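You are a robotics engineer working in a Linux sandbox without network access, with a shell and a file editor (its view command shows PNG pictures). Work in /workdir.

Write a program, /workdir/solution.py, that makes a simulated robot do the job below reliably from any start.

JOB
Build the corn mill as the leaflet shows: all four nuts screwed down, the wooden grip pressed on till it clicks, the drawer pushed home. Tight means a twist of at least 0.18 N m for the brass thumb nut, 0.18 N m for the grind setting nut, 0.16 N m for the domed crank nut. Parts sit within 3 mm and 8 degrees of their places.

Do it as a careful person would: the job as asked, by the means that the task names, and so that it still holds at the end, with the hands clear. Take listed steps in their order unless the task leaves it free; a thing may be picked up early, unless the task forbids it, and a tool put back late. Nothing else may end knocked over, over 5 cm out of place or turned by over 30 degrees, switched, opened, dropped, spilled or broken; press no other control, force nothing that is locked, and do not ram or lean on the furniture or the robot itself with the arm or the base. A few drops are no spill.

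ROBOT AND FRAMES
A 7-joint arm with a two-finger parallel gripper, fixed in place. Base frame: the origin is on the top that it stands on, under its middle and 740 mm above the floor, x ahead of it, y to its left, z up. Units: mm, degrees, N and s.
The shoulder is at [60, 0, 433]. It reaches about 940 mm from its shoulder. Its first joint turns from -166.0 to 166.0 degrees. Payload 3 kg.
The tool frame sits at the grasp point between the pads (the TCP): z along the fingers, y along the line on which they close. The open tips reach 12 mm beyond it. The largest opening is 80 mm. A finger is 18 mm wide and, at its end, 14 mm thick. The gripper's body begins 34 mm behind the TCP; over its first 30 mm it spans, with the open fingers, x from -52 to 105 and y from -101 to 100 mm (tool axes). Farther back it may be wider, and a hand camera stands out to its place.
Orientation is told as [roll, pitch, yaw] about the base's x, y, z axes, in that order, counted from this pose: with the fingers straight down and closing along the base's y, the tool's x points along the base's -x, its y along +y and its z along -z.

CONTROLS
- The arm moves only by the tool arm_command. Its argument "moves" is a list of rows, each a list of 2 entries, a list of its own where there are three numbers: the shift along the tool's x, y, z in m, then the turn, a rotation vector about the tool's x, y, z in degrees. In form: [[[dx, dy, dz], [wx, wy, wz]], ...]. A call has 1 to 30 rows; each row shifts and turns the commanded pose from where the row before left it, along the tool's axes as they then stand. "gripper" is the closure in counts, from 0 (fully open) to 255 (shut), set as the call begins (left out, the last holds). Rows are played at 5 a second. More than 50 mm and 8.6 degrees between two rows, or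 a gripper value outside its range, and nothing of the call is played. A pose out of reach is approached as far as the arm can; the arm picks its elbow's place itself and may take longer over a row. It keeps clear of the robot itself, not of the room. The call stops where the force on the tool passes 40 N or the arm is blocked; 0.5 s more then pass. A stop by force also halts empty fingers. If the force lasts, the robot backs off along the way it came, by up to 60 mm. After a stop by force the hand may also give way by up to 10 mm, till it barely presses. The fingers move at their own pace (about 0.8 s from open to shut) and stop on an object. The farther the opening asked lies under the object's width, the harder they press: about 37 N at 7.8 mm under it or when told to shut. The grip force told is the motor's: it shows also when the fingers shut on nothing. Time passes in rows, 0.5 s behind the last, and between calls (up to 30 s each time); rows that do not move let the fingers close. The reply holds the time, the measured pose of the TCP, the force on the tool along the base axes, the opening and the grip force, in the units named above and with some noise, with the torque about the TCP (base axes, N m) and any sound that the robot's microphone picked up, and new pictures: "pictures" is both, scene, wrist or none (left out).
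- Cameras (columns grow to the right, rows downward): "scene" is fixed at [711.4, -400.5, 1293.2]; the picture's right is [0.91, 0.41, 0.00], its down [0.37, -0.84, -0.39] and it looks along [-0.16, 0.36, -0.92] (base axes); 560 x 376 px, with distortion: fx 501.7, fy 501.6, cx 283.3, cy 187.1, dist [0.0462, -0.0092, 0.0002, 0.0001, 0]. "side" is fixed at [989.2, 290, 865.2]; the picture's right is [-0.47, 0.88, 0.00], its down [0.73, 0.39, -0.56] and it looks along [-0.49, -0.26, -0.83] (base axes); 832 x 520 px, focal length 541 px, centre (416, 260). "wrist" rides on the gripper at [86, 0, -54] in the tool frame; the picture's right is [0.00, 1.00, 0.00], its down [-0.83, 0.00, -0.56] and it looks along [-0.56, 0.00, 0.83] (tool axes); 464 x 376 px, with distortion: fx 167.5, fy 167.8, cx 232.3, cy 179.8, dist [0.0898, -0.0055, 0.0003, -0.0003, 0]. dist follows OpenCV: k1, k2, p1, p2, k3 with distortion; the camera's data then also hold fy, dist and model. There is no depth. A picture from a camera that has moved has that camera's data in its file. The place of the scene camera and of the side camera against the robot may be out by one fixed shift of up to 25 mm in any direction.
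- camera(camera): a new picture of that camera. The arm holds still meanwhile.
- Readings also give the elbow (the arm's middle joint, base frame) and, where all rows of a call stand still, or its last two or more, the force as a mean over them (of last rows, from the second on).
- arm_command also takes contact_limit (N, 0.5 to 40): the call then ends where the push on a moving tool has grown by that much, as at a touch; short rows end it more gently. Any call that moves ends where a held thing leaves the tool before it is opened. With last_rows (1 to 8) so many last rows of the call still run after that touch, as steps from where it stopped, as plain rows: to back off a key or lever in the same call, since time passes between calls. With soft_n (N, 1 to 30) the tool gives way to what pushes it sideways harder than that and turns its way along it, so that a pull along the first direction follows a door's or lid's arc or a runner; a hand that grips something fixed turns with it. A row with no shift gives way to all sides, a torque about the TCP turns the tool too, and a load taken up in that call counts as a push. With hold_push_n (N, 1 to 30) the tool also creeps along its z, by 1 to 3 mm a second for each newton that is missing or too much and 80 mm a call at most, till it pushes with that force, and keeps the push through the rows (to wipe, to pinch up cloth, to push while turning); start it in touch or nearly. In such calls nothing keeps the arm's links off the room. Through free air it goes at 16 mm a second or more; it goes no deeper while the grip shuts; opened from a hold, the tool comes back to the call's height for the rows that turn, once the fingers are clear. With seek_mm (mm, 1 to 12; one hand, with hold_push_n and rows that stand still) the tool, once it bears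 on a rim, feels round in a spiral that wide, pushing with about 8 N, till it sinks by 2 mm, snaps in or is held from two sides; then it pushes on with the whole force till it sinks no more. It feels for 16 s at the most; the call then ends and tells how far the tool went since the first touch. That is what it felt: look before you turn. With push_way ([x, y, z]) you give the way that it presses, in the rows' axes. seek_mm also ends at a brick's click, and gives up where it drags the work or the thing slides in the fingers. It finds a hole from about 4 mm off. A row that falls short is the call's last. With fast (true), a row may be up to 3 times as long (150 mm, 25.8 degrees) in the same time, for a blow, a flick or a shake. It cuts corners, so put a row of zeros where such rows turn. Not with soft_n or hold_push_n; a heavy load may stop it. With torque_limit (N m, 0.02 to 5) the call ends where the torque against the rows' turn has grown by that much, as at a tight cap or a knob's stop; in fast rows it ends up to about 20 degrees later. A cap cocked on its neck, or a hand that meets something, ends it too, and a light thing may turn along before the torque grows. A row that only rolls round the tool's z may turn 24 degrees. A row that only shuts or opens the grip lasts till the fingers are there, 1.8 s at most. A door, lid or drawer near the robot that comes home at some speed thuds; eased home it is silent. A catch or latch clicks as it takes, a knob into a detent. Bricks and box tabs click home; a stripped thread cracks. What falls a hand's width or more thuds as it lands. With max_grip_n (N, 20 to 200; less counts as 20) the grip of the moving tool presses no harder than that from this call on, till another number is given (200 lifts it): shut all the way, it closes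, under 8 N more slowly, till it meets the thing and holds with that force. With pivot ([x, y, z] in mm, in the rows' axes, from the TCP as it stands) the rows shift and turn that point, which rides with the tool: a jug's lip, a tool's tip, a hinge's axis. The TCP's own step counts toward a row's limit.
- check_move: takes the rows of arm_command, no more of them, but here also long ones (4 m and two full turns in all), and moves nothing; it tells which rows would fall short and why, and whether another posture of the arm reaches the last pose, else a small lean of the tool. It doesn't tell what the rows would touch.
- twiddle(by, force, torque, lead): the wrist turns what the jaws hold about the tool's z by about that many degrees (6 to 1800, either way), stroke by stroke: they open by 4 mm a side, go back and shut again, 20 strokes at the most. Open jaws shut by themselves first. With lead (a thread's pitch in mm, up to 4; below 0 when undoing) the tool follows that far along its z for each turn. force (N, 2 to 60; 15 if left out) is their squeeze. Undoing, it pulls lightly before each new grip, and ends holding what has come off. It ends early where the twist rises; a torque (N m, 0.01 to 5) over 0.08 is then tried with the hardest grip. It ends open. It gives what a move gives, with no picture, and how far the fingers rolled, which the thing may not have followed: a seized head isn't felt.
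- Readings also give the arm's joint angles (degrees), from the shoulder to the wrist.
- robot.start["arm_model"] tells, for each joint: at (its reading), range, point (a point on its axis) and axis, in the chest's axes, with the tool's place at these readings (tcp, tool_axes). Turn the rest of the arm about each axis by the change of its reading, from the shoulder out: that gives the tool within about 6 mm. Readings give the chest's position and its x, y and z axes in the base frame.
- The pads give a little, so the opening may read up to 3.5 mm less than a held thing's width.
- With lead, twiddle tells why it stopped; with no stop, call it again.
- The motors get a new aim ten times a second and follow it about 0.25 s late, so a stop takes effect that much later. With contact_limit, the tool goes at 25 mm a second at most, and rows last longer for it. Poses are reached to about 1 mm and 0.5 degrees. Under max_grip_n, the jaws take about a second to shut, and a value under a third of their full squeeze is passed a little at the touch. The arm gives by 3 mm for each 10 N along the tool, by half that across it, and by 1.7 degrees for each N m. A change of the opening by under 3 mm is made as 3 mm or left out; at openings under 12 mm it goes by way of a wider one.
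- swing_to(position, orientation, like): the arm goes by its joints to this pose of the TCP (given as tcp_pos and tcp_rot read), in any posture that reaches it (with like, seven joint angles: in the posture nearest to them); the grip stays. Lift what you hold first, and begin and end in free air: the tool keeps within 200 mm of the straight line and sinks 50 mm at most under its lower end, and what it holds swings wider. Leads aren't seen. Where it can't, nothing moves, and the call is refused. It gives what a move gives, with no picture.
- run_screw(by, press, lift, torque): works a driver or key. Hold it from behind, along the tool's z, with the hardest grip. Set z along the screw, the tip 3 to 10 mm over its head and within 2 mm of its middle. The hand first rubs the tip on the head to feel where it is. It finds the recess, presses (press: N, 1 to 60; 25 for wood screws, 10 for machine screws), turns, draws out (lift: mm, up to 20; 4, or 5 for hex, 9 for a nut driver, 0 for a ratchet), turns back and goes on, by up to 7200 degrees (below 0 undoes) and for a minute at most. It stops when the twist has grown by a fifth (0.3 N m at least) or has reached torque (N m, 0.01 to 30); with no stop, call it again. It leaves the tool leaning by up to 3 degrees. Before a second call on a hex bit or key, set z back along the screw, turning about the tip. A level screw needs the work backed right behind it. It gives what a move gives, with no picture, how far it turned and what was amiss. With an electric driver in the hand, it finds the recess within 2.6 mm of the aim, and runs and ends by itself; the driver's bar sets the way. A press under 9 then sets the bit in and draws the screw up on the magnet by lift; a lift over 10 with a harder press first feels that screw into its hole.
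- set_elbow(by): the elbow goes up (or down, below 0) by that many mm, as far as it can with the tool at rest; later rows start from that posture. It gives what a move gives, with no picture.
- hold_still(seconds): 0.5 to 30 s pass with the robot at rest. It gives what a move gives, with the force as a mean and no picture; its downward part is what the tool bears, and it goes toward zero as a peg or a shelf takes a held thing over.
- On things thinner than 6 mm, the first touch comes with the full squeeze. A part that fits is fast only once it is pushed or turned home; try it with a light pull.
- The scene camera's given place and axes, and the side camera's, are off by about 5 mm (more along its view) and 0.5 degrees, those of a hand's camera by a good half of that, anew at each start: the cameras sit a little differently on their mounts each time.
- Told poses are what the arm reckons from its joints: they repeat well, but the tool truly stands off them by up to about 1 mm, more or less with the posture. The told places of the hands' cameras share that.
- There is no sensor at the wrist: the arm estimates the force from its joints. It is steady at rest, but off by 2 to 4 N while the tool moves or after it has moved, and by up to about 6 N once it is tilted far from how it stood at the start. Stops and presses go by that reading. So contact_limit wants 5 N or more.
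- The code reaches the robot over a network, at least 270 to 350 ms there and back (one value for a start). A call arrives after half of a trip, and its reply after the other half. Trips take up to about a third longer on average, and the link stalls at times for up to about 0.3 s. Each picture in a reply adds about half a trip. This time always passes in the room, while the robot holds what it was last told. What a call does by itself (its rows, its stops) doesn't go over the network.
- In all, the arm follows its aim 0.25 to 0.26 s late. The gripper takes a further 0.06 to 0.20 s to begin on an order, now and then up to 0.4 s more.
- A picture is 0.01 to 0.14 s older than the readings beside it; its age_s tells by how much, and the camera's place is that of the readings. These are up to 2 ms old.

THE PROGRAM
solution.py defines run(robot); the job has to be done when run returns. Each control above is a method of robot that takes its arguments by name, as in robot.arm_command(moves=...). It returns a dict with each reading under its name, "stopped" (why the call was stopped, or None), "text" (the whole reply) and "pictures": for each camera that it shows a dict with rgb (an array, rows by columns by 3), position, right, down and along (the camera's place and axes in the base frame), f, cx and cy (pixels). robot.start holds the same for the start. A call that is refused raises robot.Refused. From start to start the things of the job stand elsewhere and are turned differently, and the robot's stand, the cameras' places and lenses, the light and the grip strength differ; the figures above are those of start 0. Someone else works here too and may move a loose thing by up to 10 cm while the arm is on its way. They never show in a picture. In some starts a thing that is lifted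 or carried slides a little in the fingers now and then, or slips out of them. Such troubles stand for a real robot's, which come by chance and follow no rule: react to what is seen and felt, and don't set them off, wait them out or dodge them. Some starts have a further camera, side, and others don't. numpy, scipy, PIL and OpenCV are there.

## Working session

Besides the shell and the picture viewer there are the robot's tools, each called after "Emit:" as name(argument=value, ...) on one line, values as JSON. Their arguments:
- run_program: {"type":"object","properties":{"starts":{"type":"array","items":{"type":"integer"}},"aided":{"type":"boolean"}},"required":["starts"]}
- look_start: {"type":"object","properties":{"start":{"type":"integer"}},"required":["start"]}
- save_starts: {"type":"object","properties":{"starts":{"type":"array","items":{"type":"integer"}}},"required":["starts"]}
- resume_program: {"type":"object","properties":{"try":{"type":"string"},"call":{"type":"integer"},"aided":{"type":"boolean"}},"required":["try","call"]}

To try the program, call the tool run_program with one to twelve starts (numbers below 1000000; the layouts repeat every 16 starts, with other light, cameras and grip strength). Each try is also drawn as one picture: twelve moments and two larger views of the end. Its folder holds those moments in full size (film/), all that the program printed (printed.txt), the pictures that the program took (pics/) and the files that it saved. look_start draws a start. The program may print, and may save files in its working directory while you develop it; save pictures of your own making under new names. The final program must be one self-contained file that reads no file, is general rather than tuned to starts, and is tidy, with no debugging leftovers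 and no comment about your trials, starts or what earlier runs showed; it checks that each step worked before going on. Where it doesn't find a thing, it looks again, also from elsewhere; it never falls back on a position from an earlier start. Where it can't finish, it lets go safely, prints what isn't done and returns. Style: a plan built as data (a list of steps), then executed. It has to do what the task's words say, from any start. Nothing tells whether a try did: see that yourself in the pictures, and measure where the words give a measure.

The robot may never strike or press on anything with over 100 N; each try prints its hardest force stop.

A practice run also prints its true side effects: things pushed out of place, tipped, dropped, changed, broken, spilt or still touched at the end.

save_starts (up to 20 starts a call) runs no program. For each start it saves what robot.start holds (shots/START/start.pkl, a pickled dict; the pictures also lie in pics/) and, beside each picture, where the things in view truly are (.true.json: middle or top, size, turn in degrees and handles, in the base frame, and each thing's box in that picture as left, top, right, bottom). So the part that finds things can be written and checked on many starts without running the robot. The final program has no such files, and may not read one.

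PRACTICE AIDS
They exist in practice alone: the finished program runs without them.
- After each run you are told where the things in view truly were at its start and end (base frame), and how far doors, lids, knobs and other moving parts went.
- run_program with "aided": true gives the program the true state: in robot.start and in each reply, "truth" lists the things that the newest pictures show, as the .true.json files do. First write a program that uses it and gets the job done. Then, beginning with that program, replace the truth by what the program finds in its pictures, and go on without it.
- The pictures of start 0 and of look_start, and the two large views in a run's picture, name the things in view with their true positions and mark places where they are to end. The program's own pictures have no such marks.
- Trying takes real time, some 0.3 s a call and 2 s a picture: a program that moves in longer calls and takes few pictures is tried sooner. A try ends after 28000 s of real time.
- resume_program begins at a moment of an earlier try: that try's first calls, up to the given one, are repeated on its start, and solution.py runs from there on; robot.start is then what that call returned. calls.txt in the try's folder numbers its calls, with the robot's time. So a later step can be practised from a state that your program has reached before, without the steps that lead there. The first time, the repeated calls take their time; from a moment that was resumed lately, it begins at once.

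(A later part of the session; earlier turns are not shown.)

```bash
cd /workdir && ls && ls src dev && wc -l src/*.py
```

```text
dev
pics
runs
shots
solution.py
src
start0
dev:
a.txt
b.txt
body5.pkl
cal010.pkl
crop.py
dbg.py
exp.py
fit_body.py
fit_parts.py
g.sh
lib0.py
lv.py
mk.py
mont.py
off.py
ov.png
ov.py
ov2.py
p1.py
parts5.pkl
r1.py
s.py
t.png
t1.py
t10.py
t2.png
t2.py
t3.py
t4.py
t5.py
t6.py
t7.py
t8.py
t9.py
tagm.py
util.py
x1.py
x2.py
x3.py

src:
a_core.py
b_hand.py
c_shapes.py
d_fit.py
d_gfind.py
e_arm.py
f_bench.py
g_hold.py
h_job.py
i_steps.py
  283 src/a_core.py
   25 src/b_hand.py
   98 src/c_shapes.py
   42 src/d_fit.py
  106 src/d_gfind.py
  174 src/e_arm.py
  165 src/f_bench.py
   51 src/g_hold.py
  171 src/h_job.py
  175 src/i_steps.py
 1290 total
```

```bash
cd /workdir && cat src/a_core.py src/b_hand.py src/c_shapes.py
```

```text
from collections.abc import Callable
from dataclasses import dataclass
from functools import cache, cached_property

import cv2
import numpy as np
from scipy import fft
from scipy.optimize import linear_sum_assignment
from scipy.spatial import ConvexHull
from scipy.spatial.transform import Rotation

# ---------------------------------------------------------------- poses (4 x 4 matrices, mm and degrees)

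UP = np.array([0.0, 0.0, 1.0])
DOWN = np.diag([-1.0, 1.0, -1.0, 1.0])


def pose(x=0.0, y=0.0, z=0.0, yaw=0.0, pitch=0.0, roll=0.0):
    matrix = np.eye(4)
    matrix[:3, :3] = Rotation.from_euler("xyz", [roll, pitch, yaw], degrees=True).as_matrix()
    matrix[:3, 3] = x, y, z
    return matrix


def twist(vector):
    """The pose of a shift (first three numbers) and a rotation vector (last three)."""
    matrix = np.eye(4)
    matrix[:3, :3] = Rotation.from_rotvec(vector[3:], degrees=True).as_matrix()
    matrix[:3, 3] = vector[:3]
    return matrix


def untwist(matrix):
    return np.r_[matrix[:3, 3], Rotation.from_matrix(matrix[:3, :3]).as_rotvec(degrees=True)]


def inverse(matrix):
    return np.linalg.inv(matrix)


def apply(matrix, points):
    return np.asarray(points, float) @ matrix[:3, :3].T + matrix[:3, 3]


def heading(matrix):
    return np.degrees(np.arctan2(matrix[1, 0], matrix[0, 0]))


def lean(matrix):
    return np.degrees(np.arccos(np.clip(matrix[2, 2], -1, 1)))


def wrap(angle, period=360.0):
    return (angle + period / 2) % period - period / 2


def unit(vector):
    return vector / (np.linalg.norm(vector, axis=-1, keepdims=True) + 1e-9)


# ---------------------------------------------------------------- outline models

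def rectangle(x0, x1, y0, y1):
    return [(x0, y0), (x1, y0), (x1, y1), (x0, y1)]


def regular(sides, radius, phase=0.0, at=(0.0, 0.0)):
    angles = np.radians(phase + np.arange(sides) * 360.0 / sides)
    return np.c_[np.cos(angles), np.sin(angles)] * radius + at


class Shape:
    """A thing's creases and round flanks, with the convex solids that can hide them."""

    def __init__(self, spacing=2.0):
        self.spacing = spacing
        self.points, self.tangents = np.zeros((0, 3)), np.zeros((0, 3))
        self.flanks, self.balls, self.solids, self.hulls = [], [], [], []

    def add(self, points, tangents):
        self.points = np.vstack([self.points, points])
        self.tangents = np.vstack([self.tangents, np.broadcast_to(tangents, np.shape(points))])
        return self

    def shares(self, length):
        count = max(2, int(length / self.spacing + 0.37))
        return ((np.arange(count) + 0.5) / count)[:, None]

    def line(self, a, b):
        a, b = np.array(a, float), np.array(b, float)
        return self.add(a + self.shares(np.linalg.norm(b - a)) * (b - a), unit(b - a))

    def loop(self, corners, z):
        for a, b in zip(corners, np.roll(corners, -1, axis=0)):
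            self.line((*a, z), (*b, z))
        return self

    def circle(self, radius, z, at=(0.0, 0.0)):
        angle = 2 * np.pi * self.shares(max(2 * np.pi * radius, 12 * self.spacing))
        cos, sin = np.cos(angle), np.sin(angle)
        return self.add(np.c_[at[0] + radius * cos, at[1] + radius * sin, 0 * cos + z], np.c_[-sin, cos, 0 * cos])

    def solid(self, corners):
        hull = ConvexHull(corners)
        self.hulls.append(hull)
        self.solids.append(hull.equations[np.unique(hull.equations.round(4), axis=0, return_index=True)[1]])
        return self

    @cached_property
    def corners(self):
        return np.vstack([hull.points for hull in self.hulls])

    @cached_property
    def cloud(self):
        """Points spread over the solids' faces."""
        points = []
        for a, b, c in (hull.points[face] for hull in self.hulls for face in hull.simplices):
            count = int(np.linalg.norm([a - b, b - c, c - a], axis=1).max() / (2 * self.spacing)) + 1
            u, v = np.array(np.triu_indices(count + 1))[..., None] / count
            points.append(a + u * (b - a) + (1 - v) * (c - a))
        points = np.vstack(points)
        return points[np.unique(np.round(points / self.spacing), axis=0, return_index=True)[1]]

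    def way_out(self, points, direction, margin):
        """How far the solids, grown by the margin, must go in that direction to leave the points behind."""
        way = 0.0
        for planes in self.solids:
            rate = 1e-9 - planes[:, :3] @ direction
            bounds = (margin - planes[:, 3] - points @ planes[:, :3].T) / rate
            enter, leave = bounds[:, rate < 0].max(axis=1), bounds[:, rate > 0].min(axis=1)
            way = leave[leave > enter].max(initial=way)
        return way

    def block(self, corners, z0, z1):
        return self.solid([(*corner, z) for corner in corners for z in (z0, z1)])

    def prism(self, corners, z0, z1):
        for corner in corners:
            self.line((*corner, z0), (*corner, z1))
        return self.loop(corners, z0).loop(corners, z1).block(corners, z0, z1)

    def lathe(self, profile, at=(0.0, 0.0), rims=(0, -1)):
        """A turned form, from (radius, z) pairs going up; rims lists the pairs that show as creases."""
        for (r0, z0), (r1, z1) in zip(profile, profile[1:]):
            self.flanks.append((at, r0, z0, r1, z1))
            self.solid([(*c, z) for r, z in ((r0, z0), (r1, z1)) for c in regular(14, r, 0, at)])
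        for index in rims:
            self.circle(*profile[index], at)
        return self

    def ball(self, radius, z):
        self.balls.append((np.array([0.0, 0.0, z]), radius))
        rings = [(radius * np.cos(angle), z + radius * np.sin(angle)) for angle in np.radians([-70, -35, 0, 35, 70])]
        return self.solid([(*corner, height) for r, height in rings for corner in regular(10, r)])

    def edges(self, eye):
        """The creases, and the contours of flanks and balls as seen from the eye."""
        points, tangents = [self.points], [self.tangents]
        for centre, radius in self.balls:
            sight, share = unit(eye - centre), radius / np.linalg.norm(eye - centre)
            across = unit(np.cross(sight, (0.01, 0.02, 1.0)))
            angle = 2 * np.pi * self.shares(2 * np.pi * radius)
            spokes = np.cos(angle) * across + np.sin(angle) * np.cross(sight, across)
            points.append(centre + radius * (share * sight + np.sqrt(max(1 - share ** 2, 0)) * spokes))
            tangents.append(np.cross(sight, spokes))
        for at, r0, z0, r1, z1 in self.flanks:
            towards = eye[:2] - at
            cosine = (r0 + (r1 - r0) * (eye[2] - z0) / (z1 - z0)) / (np.linalg.norm(towards) + 1e-9)
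            for side in (-1, 1) if abs(cosine) < 0.97 else ():
                angle = np.arctan2(towards[1], towards[0]) + side * np.arccos(cosine)
                a, b = (np.array([at[0] + r * np.cos(angle), at[1] + r * np.sin(angle), z])
                        for r, z in ((r0, z0), (r1, z1)))
                points.append(a + self.shares(np.hypot(r1 - r0, z1 - z0)) * (b - a))
                tangents.append(np.broadcast_to(unit(b - a), points[-1].shape))
        return np.vstack(points), np.vstack(tangents)

    def hides(self, points, eye, margin=-0.25):
        """Which of the points lie behind one of the solids, grown by the margin."""
        hidden = np.zeros(len(points), bool)
        for planes in self.solids:
            start = points @ planes[:, :3].T + planes[:, 3] - margin
            end = eye @ planes[:, :3].T + planes[:, 3] - margin
            crossing = start / np.where(np.abs(start - end) < 1e-9, 1e-9, start - end)
            enter = np.where(start > 0, np.where(end > 0, 2.0, crossing), 0.0).max(axis=1)
            leave = np.where((start <= 0) & (end > 0), crossing, 1.0).min(axis=1)
            hidden |= enter < leave
        return hidden


# ---------------------------------------------------------------- pictures

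class View:
    """A picture with its camera; a hand camera's view also knows where the tool stood."""

    def __init__(self, picture, tool=None, opening=None):
        self.rgb = np.asarray(picture["rgb"])
        self.image = cv2.GaussianBlur(self.rgb.astype(np.float32), (0, 0), 0.6)
        axes = np.array([picture["right"], picture["down"], picture["along"]], float).T
        self.told = np.eye(4)
        self.told[:3, :3] = Rotation.from_matrix(axes).as_matrix()
        self.told[:3, 3] = picture["position"]
        self.focal = np.array([picture["f"], picture.get("fy", picture["f"])])
        self.centre = np.array([picture["cx"], picture["cy"]])
        self.dist = np.array(picture.get("dist", np.zeros(5)), float)
        self.tool, self.opening = tool, opening
        self.camera = self.told
        self.clear = np.ones(self.rgb.shape[:2], np.float32)
        darkest = self.image.min(axis=2)
        white = self.image[darkest >= np.percentile(darkest, 85)].mean(axis=0)
        self.tint = np.float32(np.log((self.image + 10) / (white + 10)) @ [[1, 0, 0], [-1, -1, 1], [0, 1, 0]])

    def correct(self, mount):
        self.camera = self.told @ mount
        return self

    def pixels(self, local):
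        """The pixels of points given in the camera's own axes."""
        depth = np.maximum(local[..., 2], 1.0)
        x, y = np.clip(local[..., 0] / depth, -2, 2), np.clip(local[..., 1] / depth, -2, 2)
        k1, k2, p1, p2, k3 = self.dist
        r2 = x * x + y * y
        gain = 1 + r2 * (k1 + r2 * (k2 + r2 * k3))
        bent = np.stack([x * gain + 2 * p1 * x * y + p2 * (r2 + 2 * x * x),
                         y * gain + p1 * (r2 + 2 * y * y) + 2 * p2 * x * y], axis=-1)
        return bent * self.focal + self.centre

    def project(self, points):
        return self.pixels(apply(inverse(self.camera), points))

    def inside(self, pixels, border=3):
        height, width = self.rgb.shape[:2]
        return ((pixels >= border) & (pixels <= (width - 1 - border, height - 1 - border))).all(axis=-1)

    def sample(self, pixels, image=None):
        pixels = pixels.astype(np.float32)
        return cv2.remap(self.image if image is None else image, pixels[..., 0], pixels[..., 1],
                         cv2.INTER_CUBIC, borderMode=cv2.BORDER_REPLICATE)

    def covers(self, others):
        """The things that may stand in the line of sight: the given ones, and the hand."""
        hand_parts = () if self.tool is None else (PALM_COVER, fingers(round(self.opening)))
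        return [*others, *((shape, self.tool) for shape in hand_parts)]

    def mask(self, others=()):
        """Notes which pixels show neither the hand nor one of the others."""
        height, width = self.rgb.shape[:2]
        pixels = np.dstack(np.meshgrid(np.arange(2.0, width, 4), np.arange(2.0, height, 4)))
        rays = cv2.undistortPoints(((pixels - self.centre) / self.focal).reshape(-1, 1, 2), np.eye(3), self.dist)
        far = apply(self.camera, 2000 * np.c_[rays[:, 0], np.ones(len(rays))])
        hidden = np.zeros(len(far), bool)
        for other, there in self.covers(others):
            hidden |= other.hides(apply(inverse(there), far), apply(inverse(there), self.camera[:3, 3]), 2.0)
        self.clear = cv2.resize(np.float32(~hidden).reshape(pixels.shape[:2]), (width, height))
        return self

    def outline(self, shape, place, others=()):
        """The shape's visible edge points (in its own axes), their pixels and their normals."""
        eye = self.camera[:3, 3]
        own_eye = apply(inverse(place), eye)
        points, tangents = shape.edges(own_eye)
        world = apply(place, points)
        pixels = self.project(world)
        along = self.project(apply(place, points + 0.5 * tangents)) - pixels
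        keep = self.inside(pixels) & ~shape.hides(points, own_eye)
        keep &= (world - eye) @ self.camera[:3, 2] > 20
        for other, there in self.covers(others):
            back = inverse(there)
            keep &= ~other.hides(apply(back, world), apply(back, eye), 0.8)
        return np.flatnonzero(keep), points[keep], pixels[keep], unit(along[keep]) @ [[0, 1], [-1, 0]]

    def find_edges(self, pixels, normals, reach):
        """How far along each normal the nearest clear edge lies, and how clear it is (0 to 1)."""
        steps = np.arange(-np.ceil(2 * reach) - 2, np.ceil(2 * reach) + 2.5) / 2
        profile = self.sample(pixels[:, None] + steps[:, None] * normals[:, None])
        slope = np.linalg.norm(profile[:, 2:] - profile[:, :-2], axis=2)
        before, middle, after = slope[:, :-2], slope[:, 1:-1], slope[:, 2:]
        peaks = (middle >= before) & (middle > after)
        merit = peaks * np.sqrt(middle) * np.exp(-(steps[2:-2] / reach) ** 2)
        rows, best = np.arange(len(pixels)), merit.argmax(axis=1)
        before, middle, after = before[rows, best], middle[rows, best], after[rows, best]
        offset = steps[2:-2][best] + 0.25 * (before - after) / np.minimum(before - 2 * middle + after, -1e-6)
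        found = peaks[rows, best]
        return np.where(found, offset, 0.0), found * middle ** 2 / (middle ** 2 + 8.0 ** 2)


# ---------------------------------------------------------------- the hand, in the tool's axes

@cache
def fingers(opening):
    shape = Shape()
    for side in (-1, 1):
        def level(z, inner, outer, half):
            return [(x, side * (opening / 2 + y), z) for x in (-half, half) for y in (inner, outer)]
        shape.solid(level(12.5, -0.5, 14.5, 9.5) + level(-10, -0.5, 18, 9.5))
        shape.solid(level(-6, 2, 18, 9.5) + level(-40, 6, 28, 11))
    return shape


def palm_shape():
    """The gripper's body with the box on its one side, the camera on its other, and the wrist."""
    bar = [(17, 96, -33.5), (19, 101, -55), (24, 103, -80), (32, 103, -100), (32, 103, -130)]
    shape = Shape().solid([(sx * x, sy * y, z) for x, y, z in bar for sx in (-1, 1) for sy in (-1, 1)])
    shape.block(rectangle(-53, -20, -25, 25), -100, -41).block(rectangle(75, 107, -20, 20), -100, -48)
    return shape.block(rectangle(20, 90, -18, 18), -110, -70).block(regular(8, 62), -280, -110)


PALM = palm_shape()
PALM_COVER = Shape().block(rectangle(-32, 32, -104, 104), -90, -37)


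# ---------------------------------------------------------------- the kit

BOARD, STUD_X, CRANK_LENGTH = 8.0, 83.1, 104.5


def body_shape():
    """Origin on the table under the spindle; the drawer's opening faces -y."""
    shape = Shape(3.0)
    shape.prism(rectangle(-98.3, 98.3, -65.9, 65.9), 74.5, 80)
    shape.prism(rectangle(-99.8, 99.8, -84.8, 75.1), 0, 11)
    shape.prism(rectangle(-80.7, 80.7, -65, 65), 12, 74.5)
    slot = [(-45.4, -65, 12), (-45.4, -65, 58), (45.4, -65, 58), (45.4, -65, 12)]
    for a, b in zip(slot, slot[1:]):
        shape.line(a, b)
    shape.spacing = 1.5
    shape.lathe([(39.3, 80), (39.3, 91.5)]).loop(regular(6, 32.0, 30), 91.5)
    for x in (-STUD_X, STUD_X):
        shape.lathe([(12.9, 80), (10, 87), (10, 103.6)], (x, 0)).lathe([(2.5, 103.6), (2.5, 125)], (x, 0), (-1,))
    shape.lathe([(4.9, 82), (4.9, 167)], rims=(-1,)).prism(regular(4, 5.0, 45), 167, 176.5)
    return shape.lathe([(2.9, 176.5), (2.9, 191.5)], rims=(-1,))


def drawer_shape():
    """Origin under the middle of the front panel's inner face; the box runs along +y."""
    shape = Shape(2.5).prism(rectangle(-43.6, 43.6, 0, 116), 0, 43).loop(rectangle(-38.9, 38.9, 0, 110.5), 43)
    return shape.prism(rectangle(-49, 49, -8, 0), 0, 44.5)


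def ring_shape():
    shape = Shape(2.0).loop(regular(6, 30, 30), 0.5).loop(regular(6, 29.2, 30), 23.7).circle(19.8, 23.7)
    for corner in regular(6, 30, 30):
        shape.line((*corner, 1), (*corner, 23))
    return shape.block(regular(6, 30, 30), 0.5, 23)


def hopper_shape():
    shape = Shape(2.0).lathe([(22, 5.5), (45.8, 28.4), (45.8, 41.8)], rims=(1, 2)).circle(43.4, 41.8)
    for side in (-1, 1):
        shape.prism(rectangle(side * 31, side * 96, -11.9, 11.9), 0, 4.5).circle(3.6, 4.5, (side * STUD_X, 0))
    return shape


def crank_shape():
    """Origin under the square hole; the arm runs along +x."""
    shape = Shape(1.5).lathe([(12.7, 0), (12.7, 11.5)]).loop(regular(4, 5.1, 45), 11.5)
    shape.prism(rectangle(11, CRANK_LENGTH - 8, -6.9, 6.9), 1.2, 9.6)
    end = (CRANK_LENGTH, 0)
    return shape.lathe([(11, 1), (11, 9.6)], end).lathe([(4, 9.6), (4, 27)], end, (-1,))


def leaflet_shape():
    """Origin under the middle of the lower edge; the sheet leans back towards +y."""
    shape = Shape(6.0).solid([(x, y, z) for x in (-210, 210) for y, z in ((0, 0), (0, 4), (150, 264), (195, 0))])
    for side in (-210, 210):
        shape.line((side, 0, 4), (side, 150, 264))
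    return shape.line((-210, 0, 4), (210, 0, 4)).line((-200, 50, 90.7), (200, 50, 90.7))


def spots(radius, z):
    return [(*corner, z) for corner in regular(8, radius, 10)]


@dataclass(frozen=True, eq=False)
class Kind:
    """What a part looks like. The tint is log red/green, log blue/green and log green/white, at the probes."""
    name: str
    shape: Shape
    probes: list
    tint: tuple
    tint_spread: tuple = (0.06, 0.07, 0.3)
    period: float = 0.0  # the turn after which it looks the same; 0 for a round part
    rests: tuple = (BOARD, 0.0)  # the heights at which it may stand


BODY = Kind("body", body_shape(), [(x, y, 80) for x in (-60, -45, 45, 60) for y in (-50, -25, 25, 50)],
            (-0.1, -0.02, -1.05), (0.07, 0.07, 0.45), 360, (0.0,))
LEAFLET = Kind("leaflet", leaflet_shape(), [(x, y, 4 + 1.73 * y) for x in range(-200, 201, 25) for y in (5, 12)],
               (0, 0, -0.15), (0.07, 0.07, 0.35), 360, (0.0,))
DRAWER = Kind("drawer", drawer_shape(), [(x, y, 30) for x in (-30, 0, 30) for y in (15, 45, 75, 100)],
              (0.26, -0.37, -0.9), (0.08, 0.12, 0.35), 360)
SPRING = Kind("spring", Shape(1.5).lathe([(8.1, 0), (8.1, 15)]), spots(5, 8), (0.01, 0, -0.65), (0.06, 0.07, 0.4))
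RING = Kind("ring burr", ring_shape(), spots(23, 20), (0, 0.01, -0.7), (0.06, 0.07, 0.5), 60)
CONE = Kind("cone burr", Shape(1.5).lathe([(16.6, 0), (9.1, 23), (9.1, 54)]).circle(5.3, 54),
            spots(7, 12) + spots(6, 35), (0.03, -0.01, -0.8))
HOPPER = Kind("hopper", hopper_shape(), spots(36, 28) + [(x, 0, 4) for x in (-70, -60, 60, 70)],
              (1.05, -0.09, -1.45), (0.3, 0.15, 0.5), 180, (14.0, BOARD, 0.0))
THUMB_NUT = Kind("thumb nut", Shape(1.5).lathe([(12.1, 0), (12.1, 16.2)]).circle(3.1, 16.2), spots(8, 12),
                 (0.21, -0.8, -0.8), (0.12, 0.25, 0.9))
GRIND_NUT = Kind("grind nut", Shape(1.5).lathe([(20.2, 0), (20.2, 15.2)]).circle(5, 15.2), spots(13, 12),
                 (0.02, 0.04, -1.4), (0.07, 0.08, 0.4))
CRANK = Kind("crank", crank_shape(), [(x, 0, 7) for x in range(15, 100, 10)],
             (-0.05, 0, -0.9), (0.07, 0.07, 0.4), 360, (18.0, BOARD, 0.0))
DOMED_NUT = Kind("domed nut", Shape(1.5).lathe([(11.3, 2.2), (11.3, 12)], rims=(0,)).ball(10.9, 12.3), spots(4, 15),
                 (0.02, -0.02, -0.45))
GRIP = Kind("wooden grip", Shape(1.5).lathe([(8.7, 0), (8.5, 8), (13.2, 19)], rims=(0,)).ball(14.2, 24.5),
            spots(7, 24), (0.24, -0.37, -0.5), (0.06, 0.11, 0.35))
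```

```bash
cd /workdir && cat src/e_arm.py src/g_hold.py
```

```text
# ---------------------------------------------------------------- the arm

SHOULDER = np.array([60.0, 0.0])
CROSSING_HEIGHT = 260.0


class Trouble(Exception):
    """Something did not go as it should."""


def hand(point, yaw, pitch=0.0, roll=0.0):
    """The tool's pose with the fingers down. At yaw 0 they close along y and the camera looks towards +x."""
    return pose(*point, yaw, pitch, roll) @ DOWN


def raised(matrix, height):
    return pose(z=height) @ matrix


def backed(tool, way):
    return tool @ pose(z=-way)


def tilt(tool):
    return lean(tool @ DOWN)


def bearing(point):
    return np.degrees(np.arctan2(point[1] - SHOULDER[1], point[0] - SHOULDER[0]))


def to_polar(tool):
    """Distance and bearing from the shoulder, height, the wrist's turn, and the tilt as a rotation vector."""
    azimuth = bearing(tool[:3, 3])
    turn = Rotation.from_matrix((pose(yaw=-azimuth) @ tool @ DOWN)[:3, :3])
    _, _, z, w = turn.as_quat()
    spin = wrap(np.degrees(2 * np.arctan2(z, w)) - 60) + 60
    leaning = (turn * Rotation.from_euler("z", -spin, degrees=True)).as_rotvec(degrees=True)
    return np.array([np.linalg.norm(tool[:2, 3] - SHOULDER), azimuth, tool[2, 3], spin, *leaning[:2]])


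def from_polar(polar):
    distance, azimuth, height, spin, tilt_x, tilt_y = polar
    return pose(*SHOULDER, 0, azimuth) @ twist([distance, 0, height, tilt_x, tilt_y, 0]) @ pose(yaw=spin) @ DOWN


def strain(tool):
    """How awkward a pose is for the arm: by its tilt, the wrist's distance and the wrist's turn."""
    distance = np.linalg.norm(backed(tool, 210)[:2, 3] - SHOULDER)
    spin = abs(to_polar(tool)[3] - 45)
    return (tilt(tool) + 0.02 * abs(distance - 480) + max(abs(distance - 480) - 280, 0)
            + 0.03 * spin + max(spin - 140, 0))


def line_path(start, end, step=30.0, turn=7.0):
    """Poses along the straight line, one for each row."""
    rotation = untwist(inverse(start) @ end)[3:]
    shift = end[:3, 3] - start[:3, 3]
    count = int(np.ceil(max(np.linalg.norm(shift) / step, np.linalg.norm(rotation) / turn, 1e-6)))
    return [pose(*shift * share) @ start @ twist(np.r_[0, 0, 0, rotation * share])
            for share in np.arange(1, count + 1) / count]


def arc_path(start, end, step=42.0, turn=7.5):
    """Poses on a way round the robot's foot, with the wrist turning the way that its joint allows."""
    a, b = to_polar(start), to_polar(end)
    change = b - a
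    length = np.linalg.norm([change[0], np.radians(change[1]) * max(a[0], b[0]), change[2]])
    angle = np.linalg.norm([change[1] + change[3], *change[4:]]) + 0.3 * abs(change[1])
    count = int(np.ceil(max(length / step, angle / turn, 1e-6)))
    return [from_polar(a + change * share) for share in np.arange(1, count + 1) / count]


def above(tool):
    """The pose over the given one from which the hand can cross the table."""
    polar = to_polar(tool)
    polar[0], polar[2] = np.clip(polar[0], 330, 700), max(polar[2], CROSSING_HEIGHT)
    return from_polar(polar)


def route(start, end):
    return line_path(start, above(start)) + arc_path(above(start), above(end)) + line_path(above(end), end)


def rows_of(start, path):
    """The rows for a path, and the pose that they end at. The robot takes shifts in whole tenths of a mm."""
    rows = []
    for end in path:
        step = untwist(inverse(start) @ end)
        shift, turn = step[:3].round(1), step[3:].round(2)
        rows.append([(shift / 1000).tolist(), turn.tolist()])
        start = start @ twist(np.r_[shift, turn])
    return rows, start


def nearest_on(path, tool):
    fine = [between for a, b in zip(path, path[1:]) for between in line_path(a, b, 0.1)]
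    return min(fine, key=lambda between: np.linalg.norm(between[:3, 3] - tool[:3, 3]))


def closure(opening):
    return int(round(255 * (1 - opening / 80)))


class Arm:
    """Keeps track of the commanded pose (aim) and the measured one (tool)."""

    def __init__(self, robot):
        self.robot = robot
        self.read(robot.start)
        self.aim = self.tool

    def read(self, reply):
        self.reply = reply
        roll, pitch, yaw = reply["tcp_rot"]
        self.tool = hand(reply["tcp_pos"], yaw, pitch, roll)
        self.opening = reply["gripper_width"]
        self.force = np.array(reply["wrist_force"], float)

    def call(self, control, **arguments):
        """Runs a control that moves the arm in its own way."""
        self.read(getattr(self.robot, control)(**arguments))
        self.aim = self.tool
        return self.reply

    def follow(self, path, **options):
        """Plays the poses as rows; tells whether the arm got through them."""
        for first in range(0, len(path), 30):
            piece = path[first:first + 30]
            start, (rows, self.aim) = self.aim, rows_of(self.aim, piece)
            self.read(self.robot.arm_command(moves=rows, **options))
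            if self.reply["stopped"] or "out of reach" in self.reply["text"]:
                on_line = "on the row's line" in self.reply["text"]
                self.aim = nearest_on([start, *piece], self.tool) if on_line else self.tool
                return False
        if "hold_push_n" in options or "soft_n" in options:
            self.aim = self.tool
        return True

    def line(self, end, step=30.0, turn=7.0, rest=0, **options):
        return self.follow(line_path(self.aim, end, step, turn) + [end] * rest, **options)

    def move(self, path, **options):
        """Follows a path through free air and comes to rest at its end."""
        if not self.follow(path + path[-1:], **options):
            miss = untwist(inverse(self.tool) @ path[-1])
            if self.reply["stopped"] or np.linalg.norm(miss[:3]) > 10 or np.linalg.norm(miss[3:]) > 10:
                raise Trouble(f"the arm did not get there ({self.reply['stopped'] or 'out of reach'})")
        note("landed", (self.tool[:3, 3] - path[-1][:3, 3]).round(1), change(path[-1], self.tool)[3:])
        self.aim = self.tool

    def go(self, end, **options):
        self.move(line_path(self.aim, end), **options)

    def travel(self, end, **options):
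        self.move(route(self.aim, end), **options)

    def reaches(self, path):
        rows, _ = rows_of(self.aim, path[::-len(path) // 30][::-1])
        try:
            return "every row is in reach" in self.robot.check_move(moves=rows)["text"]
        except self.robot.Refused:
            return False

    def jaws(self, opening):
        self.follow([self.aim], gripper=closure(opening))

    def roll(self, angle, opening, lead, **options):
        """Sets the jaws, then rolls about the tool's axis as a screw of that lead does."""
        shares = np.linspace(0, 1, int(np.ceil(abs(angle) / 23.5)) + 1)
        path = [self.aim @ pose(z=lead * angle * share / 360, yaw=angle * share) for share in shares]
        return self.follow(path, gripper=closure(opening), **options)


# ---------------------------------------------------------------- ways to hold the parts

PITCHES = (0, 15, -15, 30, -30, 42, 52)


@dataclass(frozen=True, eq=False)
class Hold:
    tool: np.ndarray  # the tool's pose in the part's frame
    width: float  # what the jaws read when they hold it
    cant: float = 0.0  # how far the hand leans across a wall, which the part follows as the jaws shut

    @property
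    def opening(self):
        return round(self.width + 13)

    def grasp(self, place):
        return place @ self.tool @ pose(roll=self.cant)


def holds_across(width, height, x=0.0, yaws=range(0, 360, 30)):
    """Holds that take a part between the jaws, with the finger tips just above its foot at the lowest."""
    def lowest(pitch):
        return 1.5 + 12.5 * np.cos(np.radians(pitch)) + 9.5 * np.sin(np.radians(abs(pitch)))
    return [Hold(hand((x, 0, max(height, lowest(pitch))), yaw, pitch), width) for yaw in yaws for pitch in PITCHES]


HOLDS = {
    DRAWER: [Hold(hand((side * 41.2, 20, 39), 90), 4.5, cant)
             for side in (-1, 1) for cant in (0, -8, 8, -14, 14, -20, 20, -28, 28)],
    SPRING: holds_across(17, 0),
    RING: holds_across(52, 24, yaws=range(30, 360, 60)),
    CONE: holds_across(17, 52),
    HOPPER: [Hold(pose(yaw=turn) @ hand((44.6, 0, 43), yaw), 3.0) for turn in range(0, 360, 30) for yaw in (90, 270)],
    THUMB_NUT: holds_across(24.5, 16),
    GRIND_NUT: holds_across(40, 0),
    CRANK: holds_across(13.5, 0, 24, (0, 180)),
    DOMED_NUT: holds_across(23, 0),
    GRIP: holds_across(27.5, 28),
}


def way_out(tool, opening, points, direction):
    """How far the hand must go in that direction to be clear of the points."""
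    points, direction = apply(inverse(tool), points), direction @ tool[:3, :3]
    return max(PALM.way_out(points, direction, 3.0), fingers(opening).way_out(points, direction, 1.0))


def can_enter(tool, opening, points):
    return apply(tool, PALM.corners)[:, 2].min() > BOARD + 6 and way_out(tool, opening, points, -tool[:3, 2]) == 0
```

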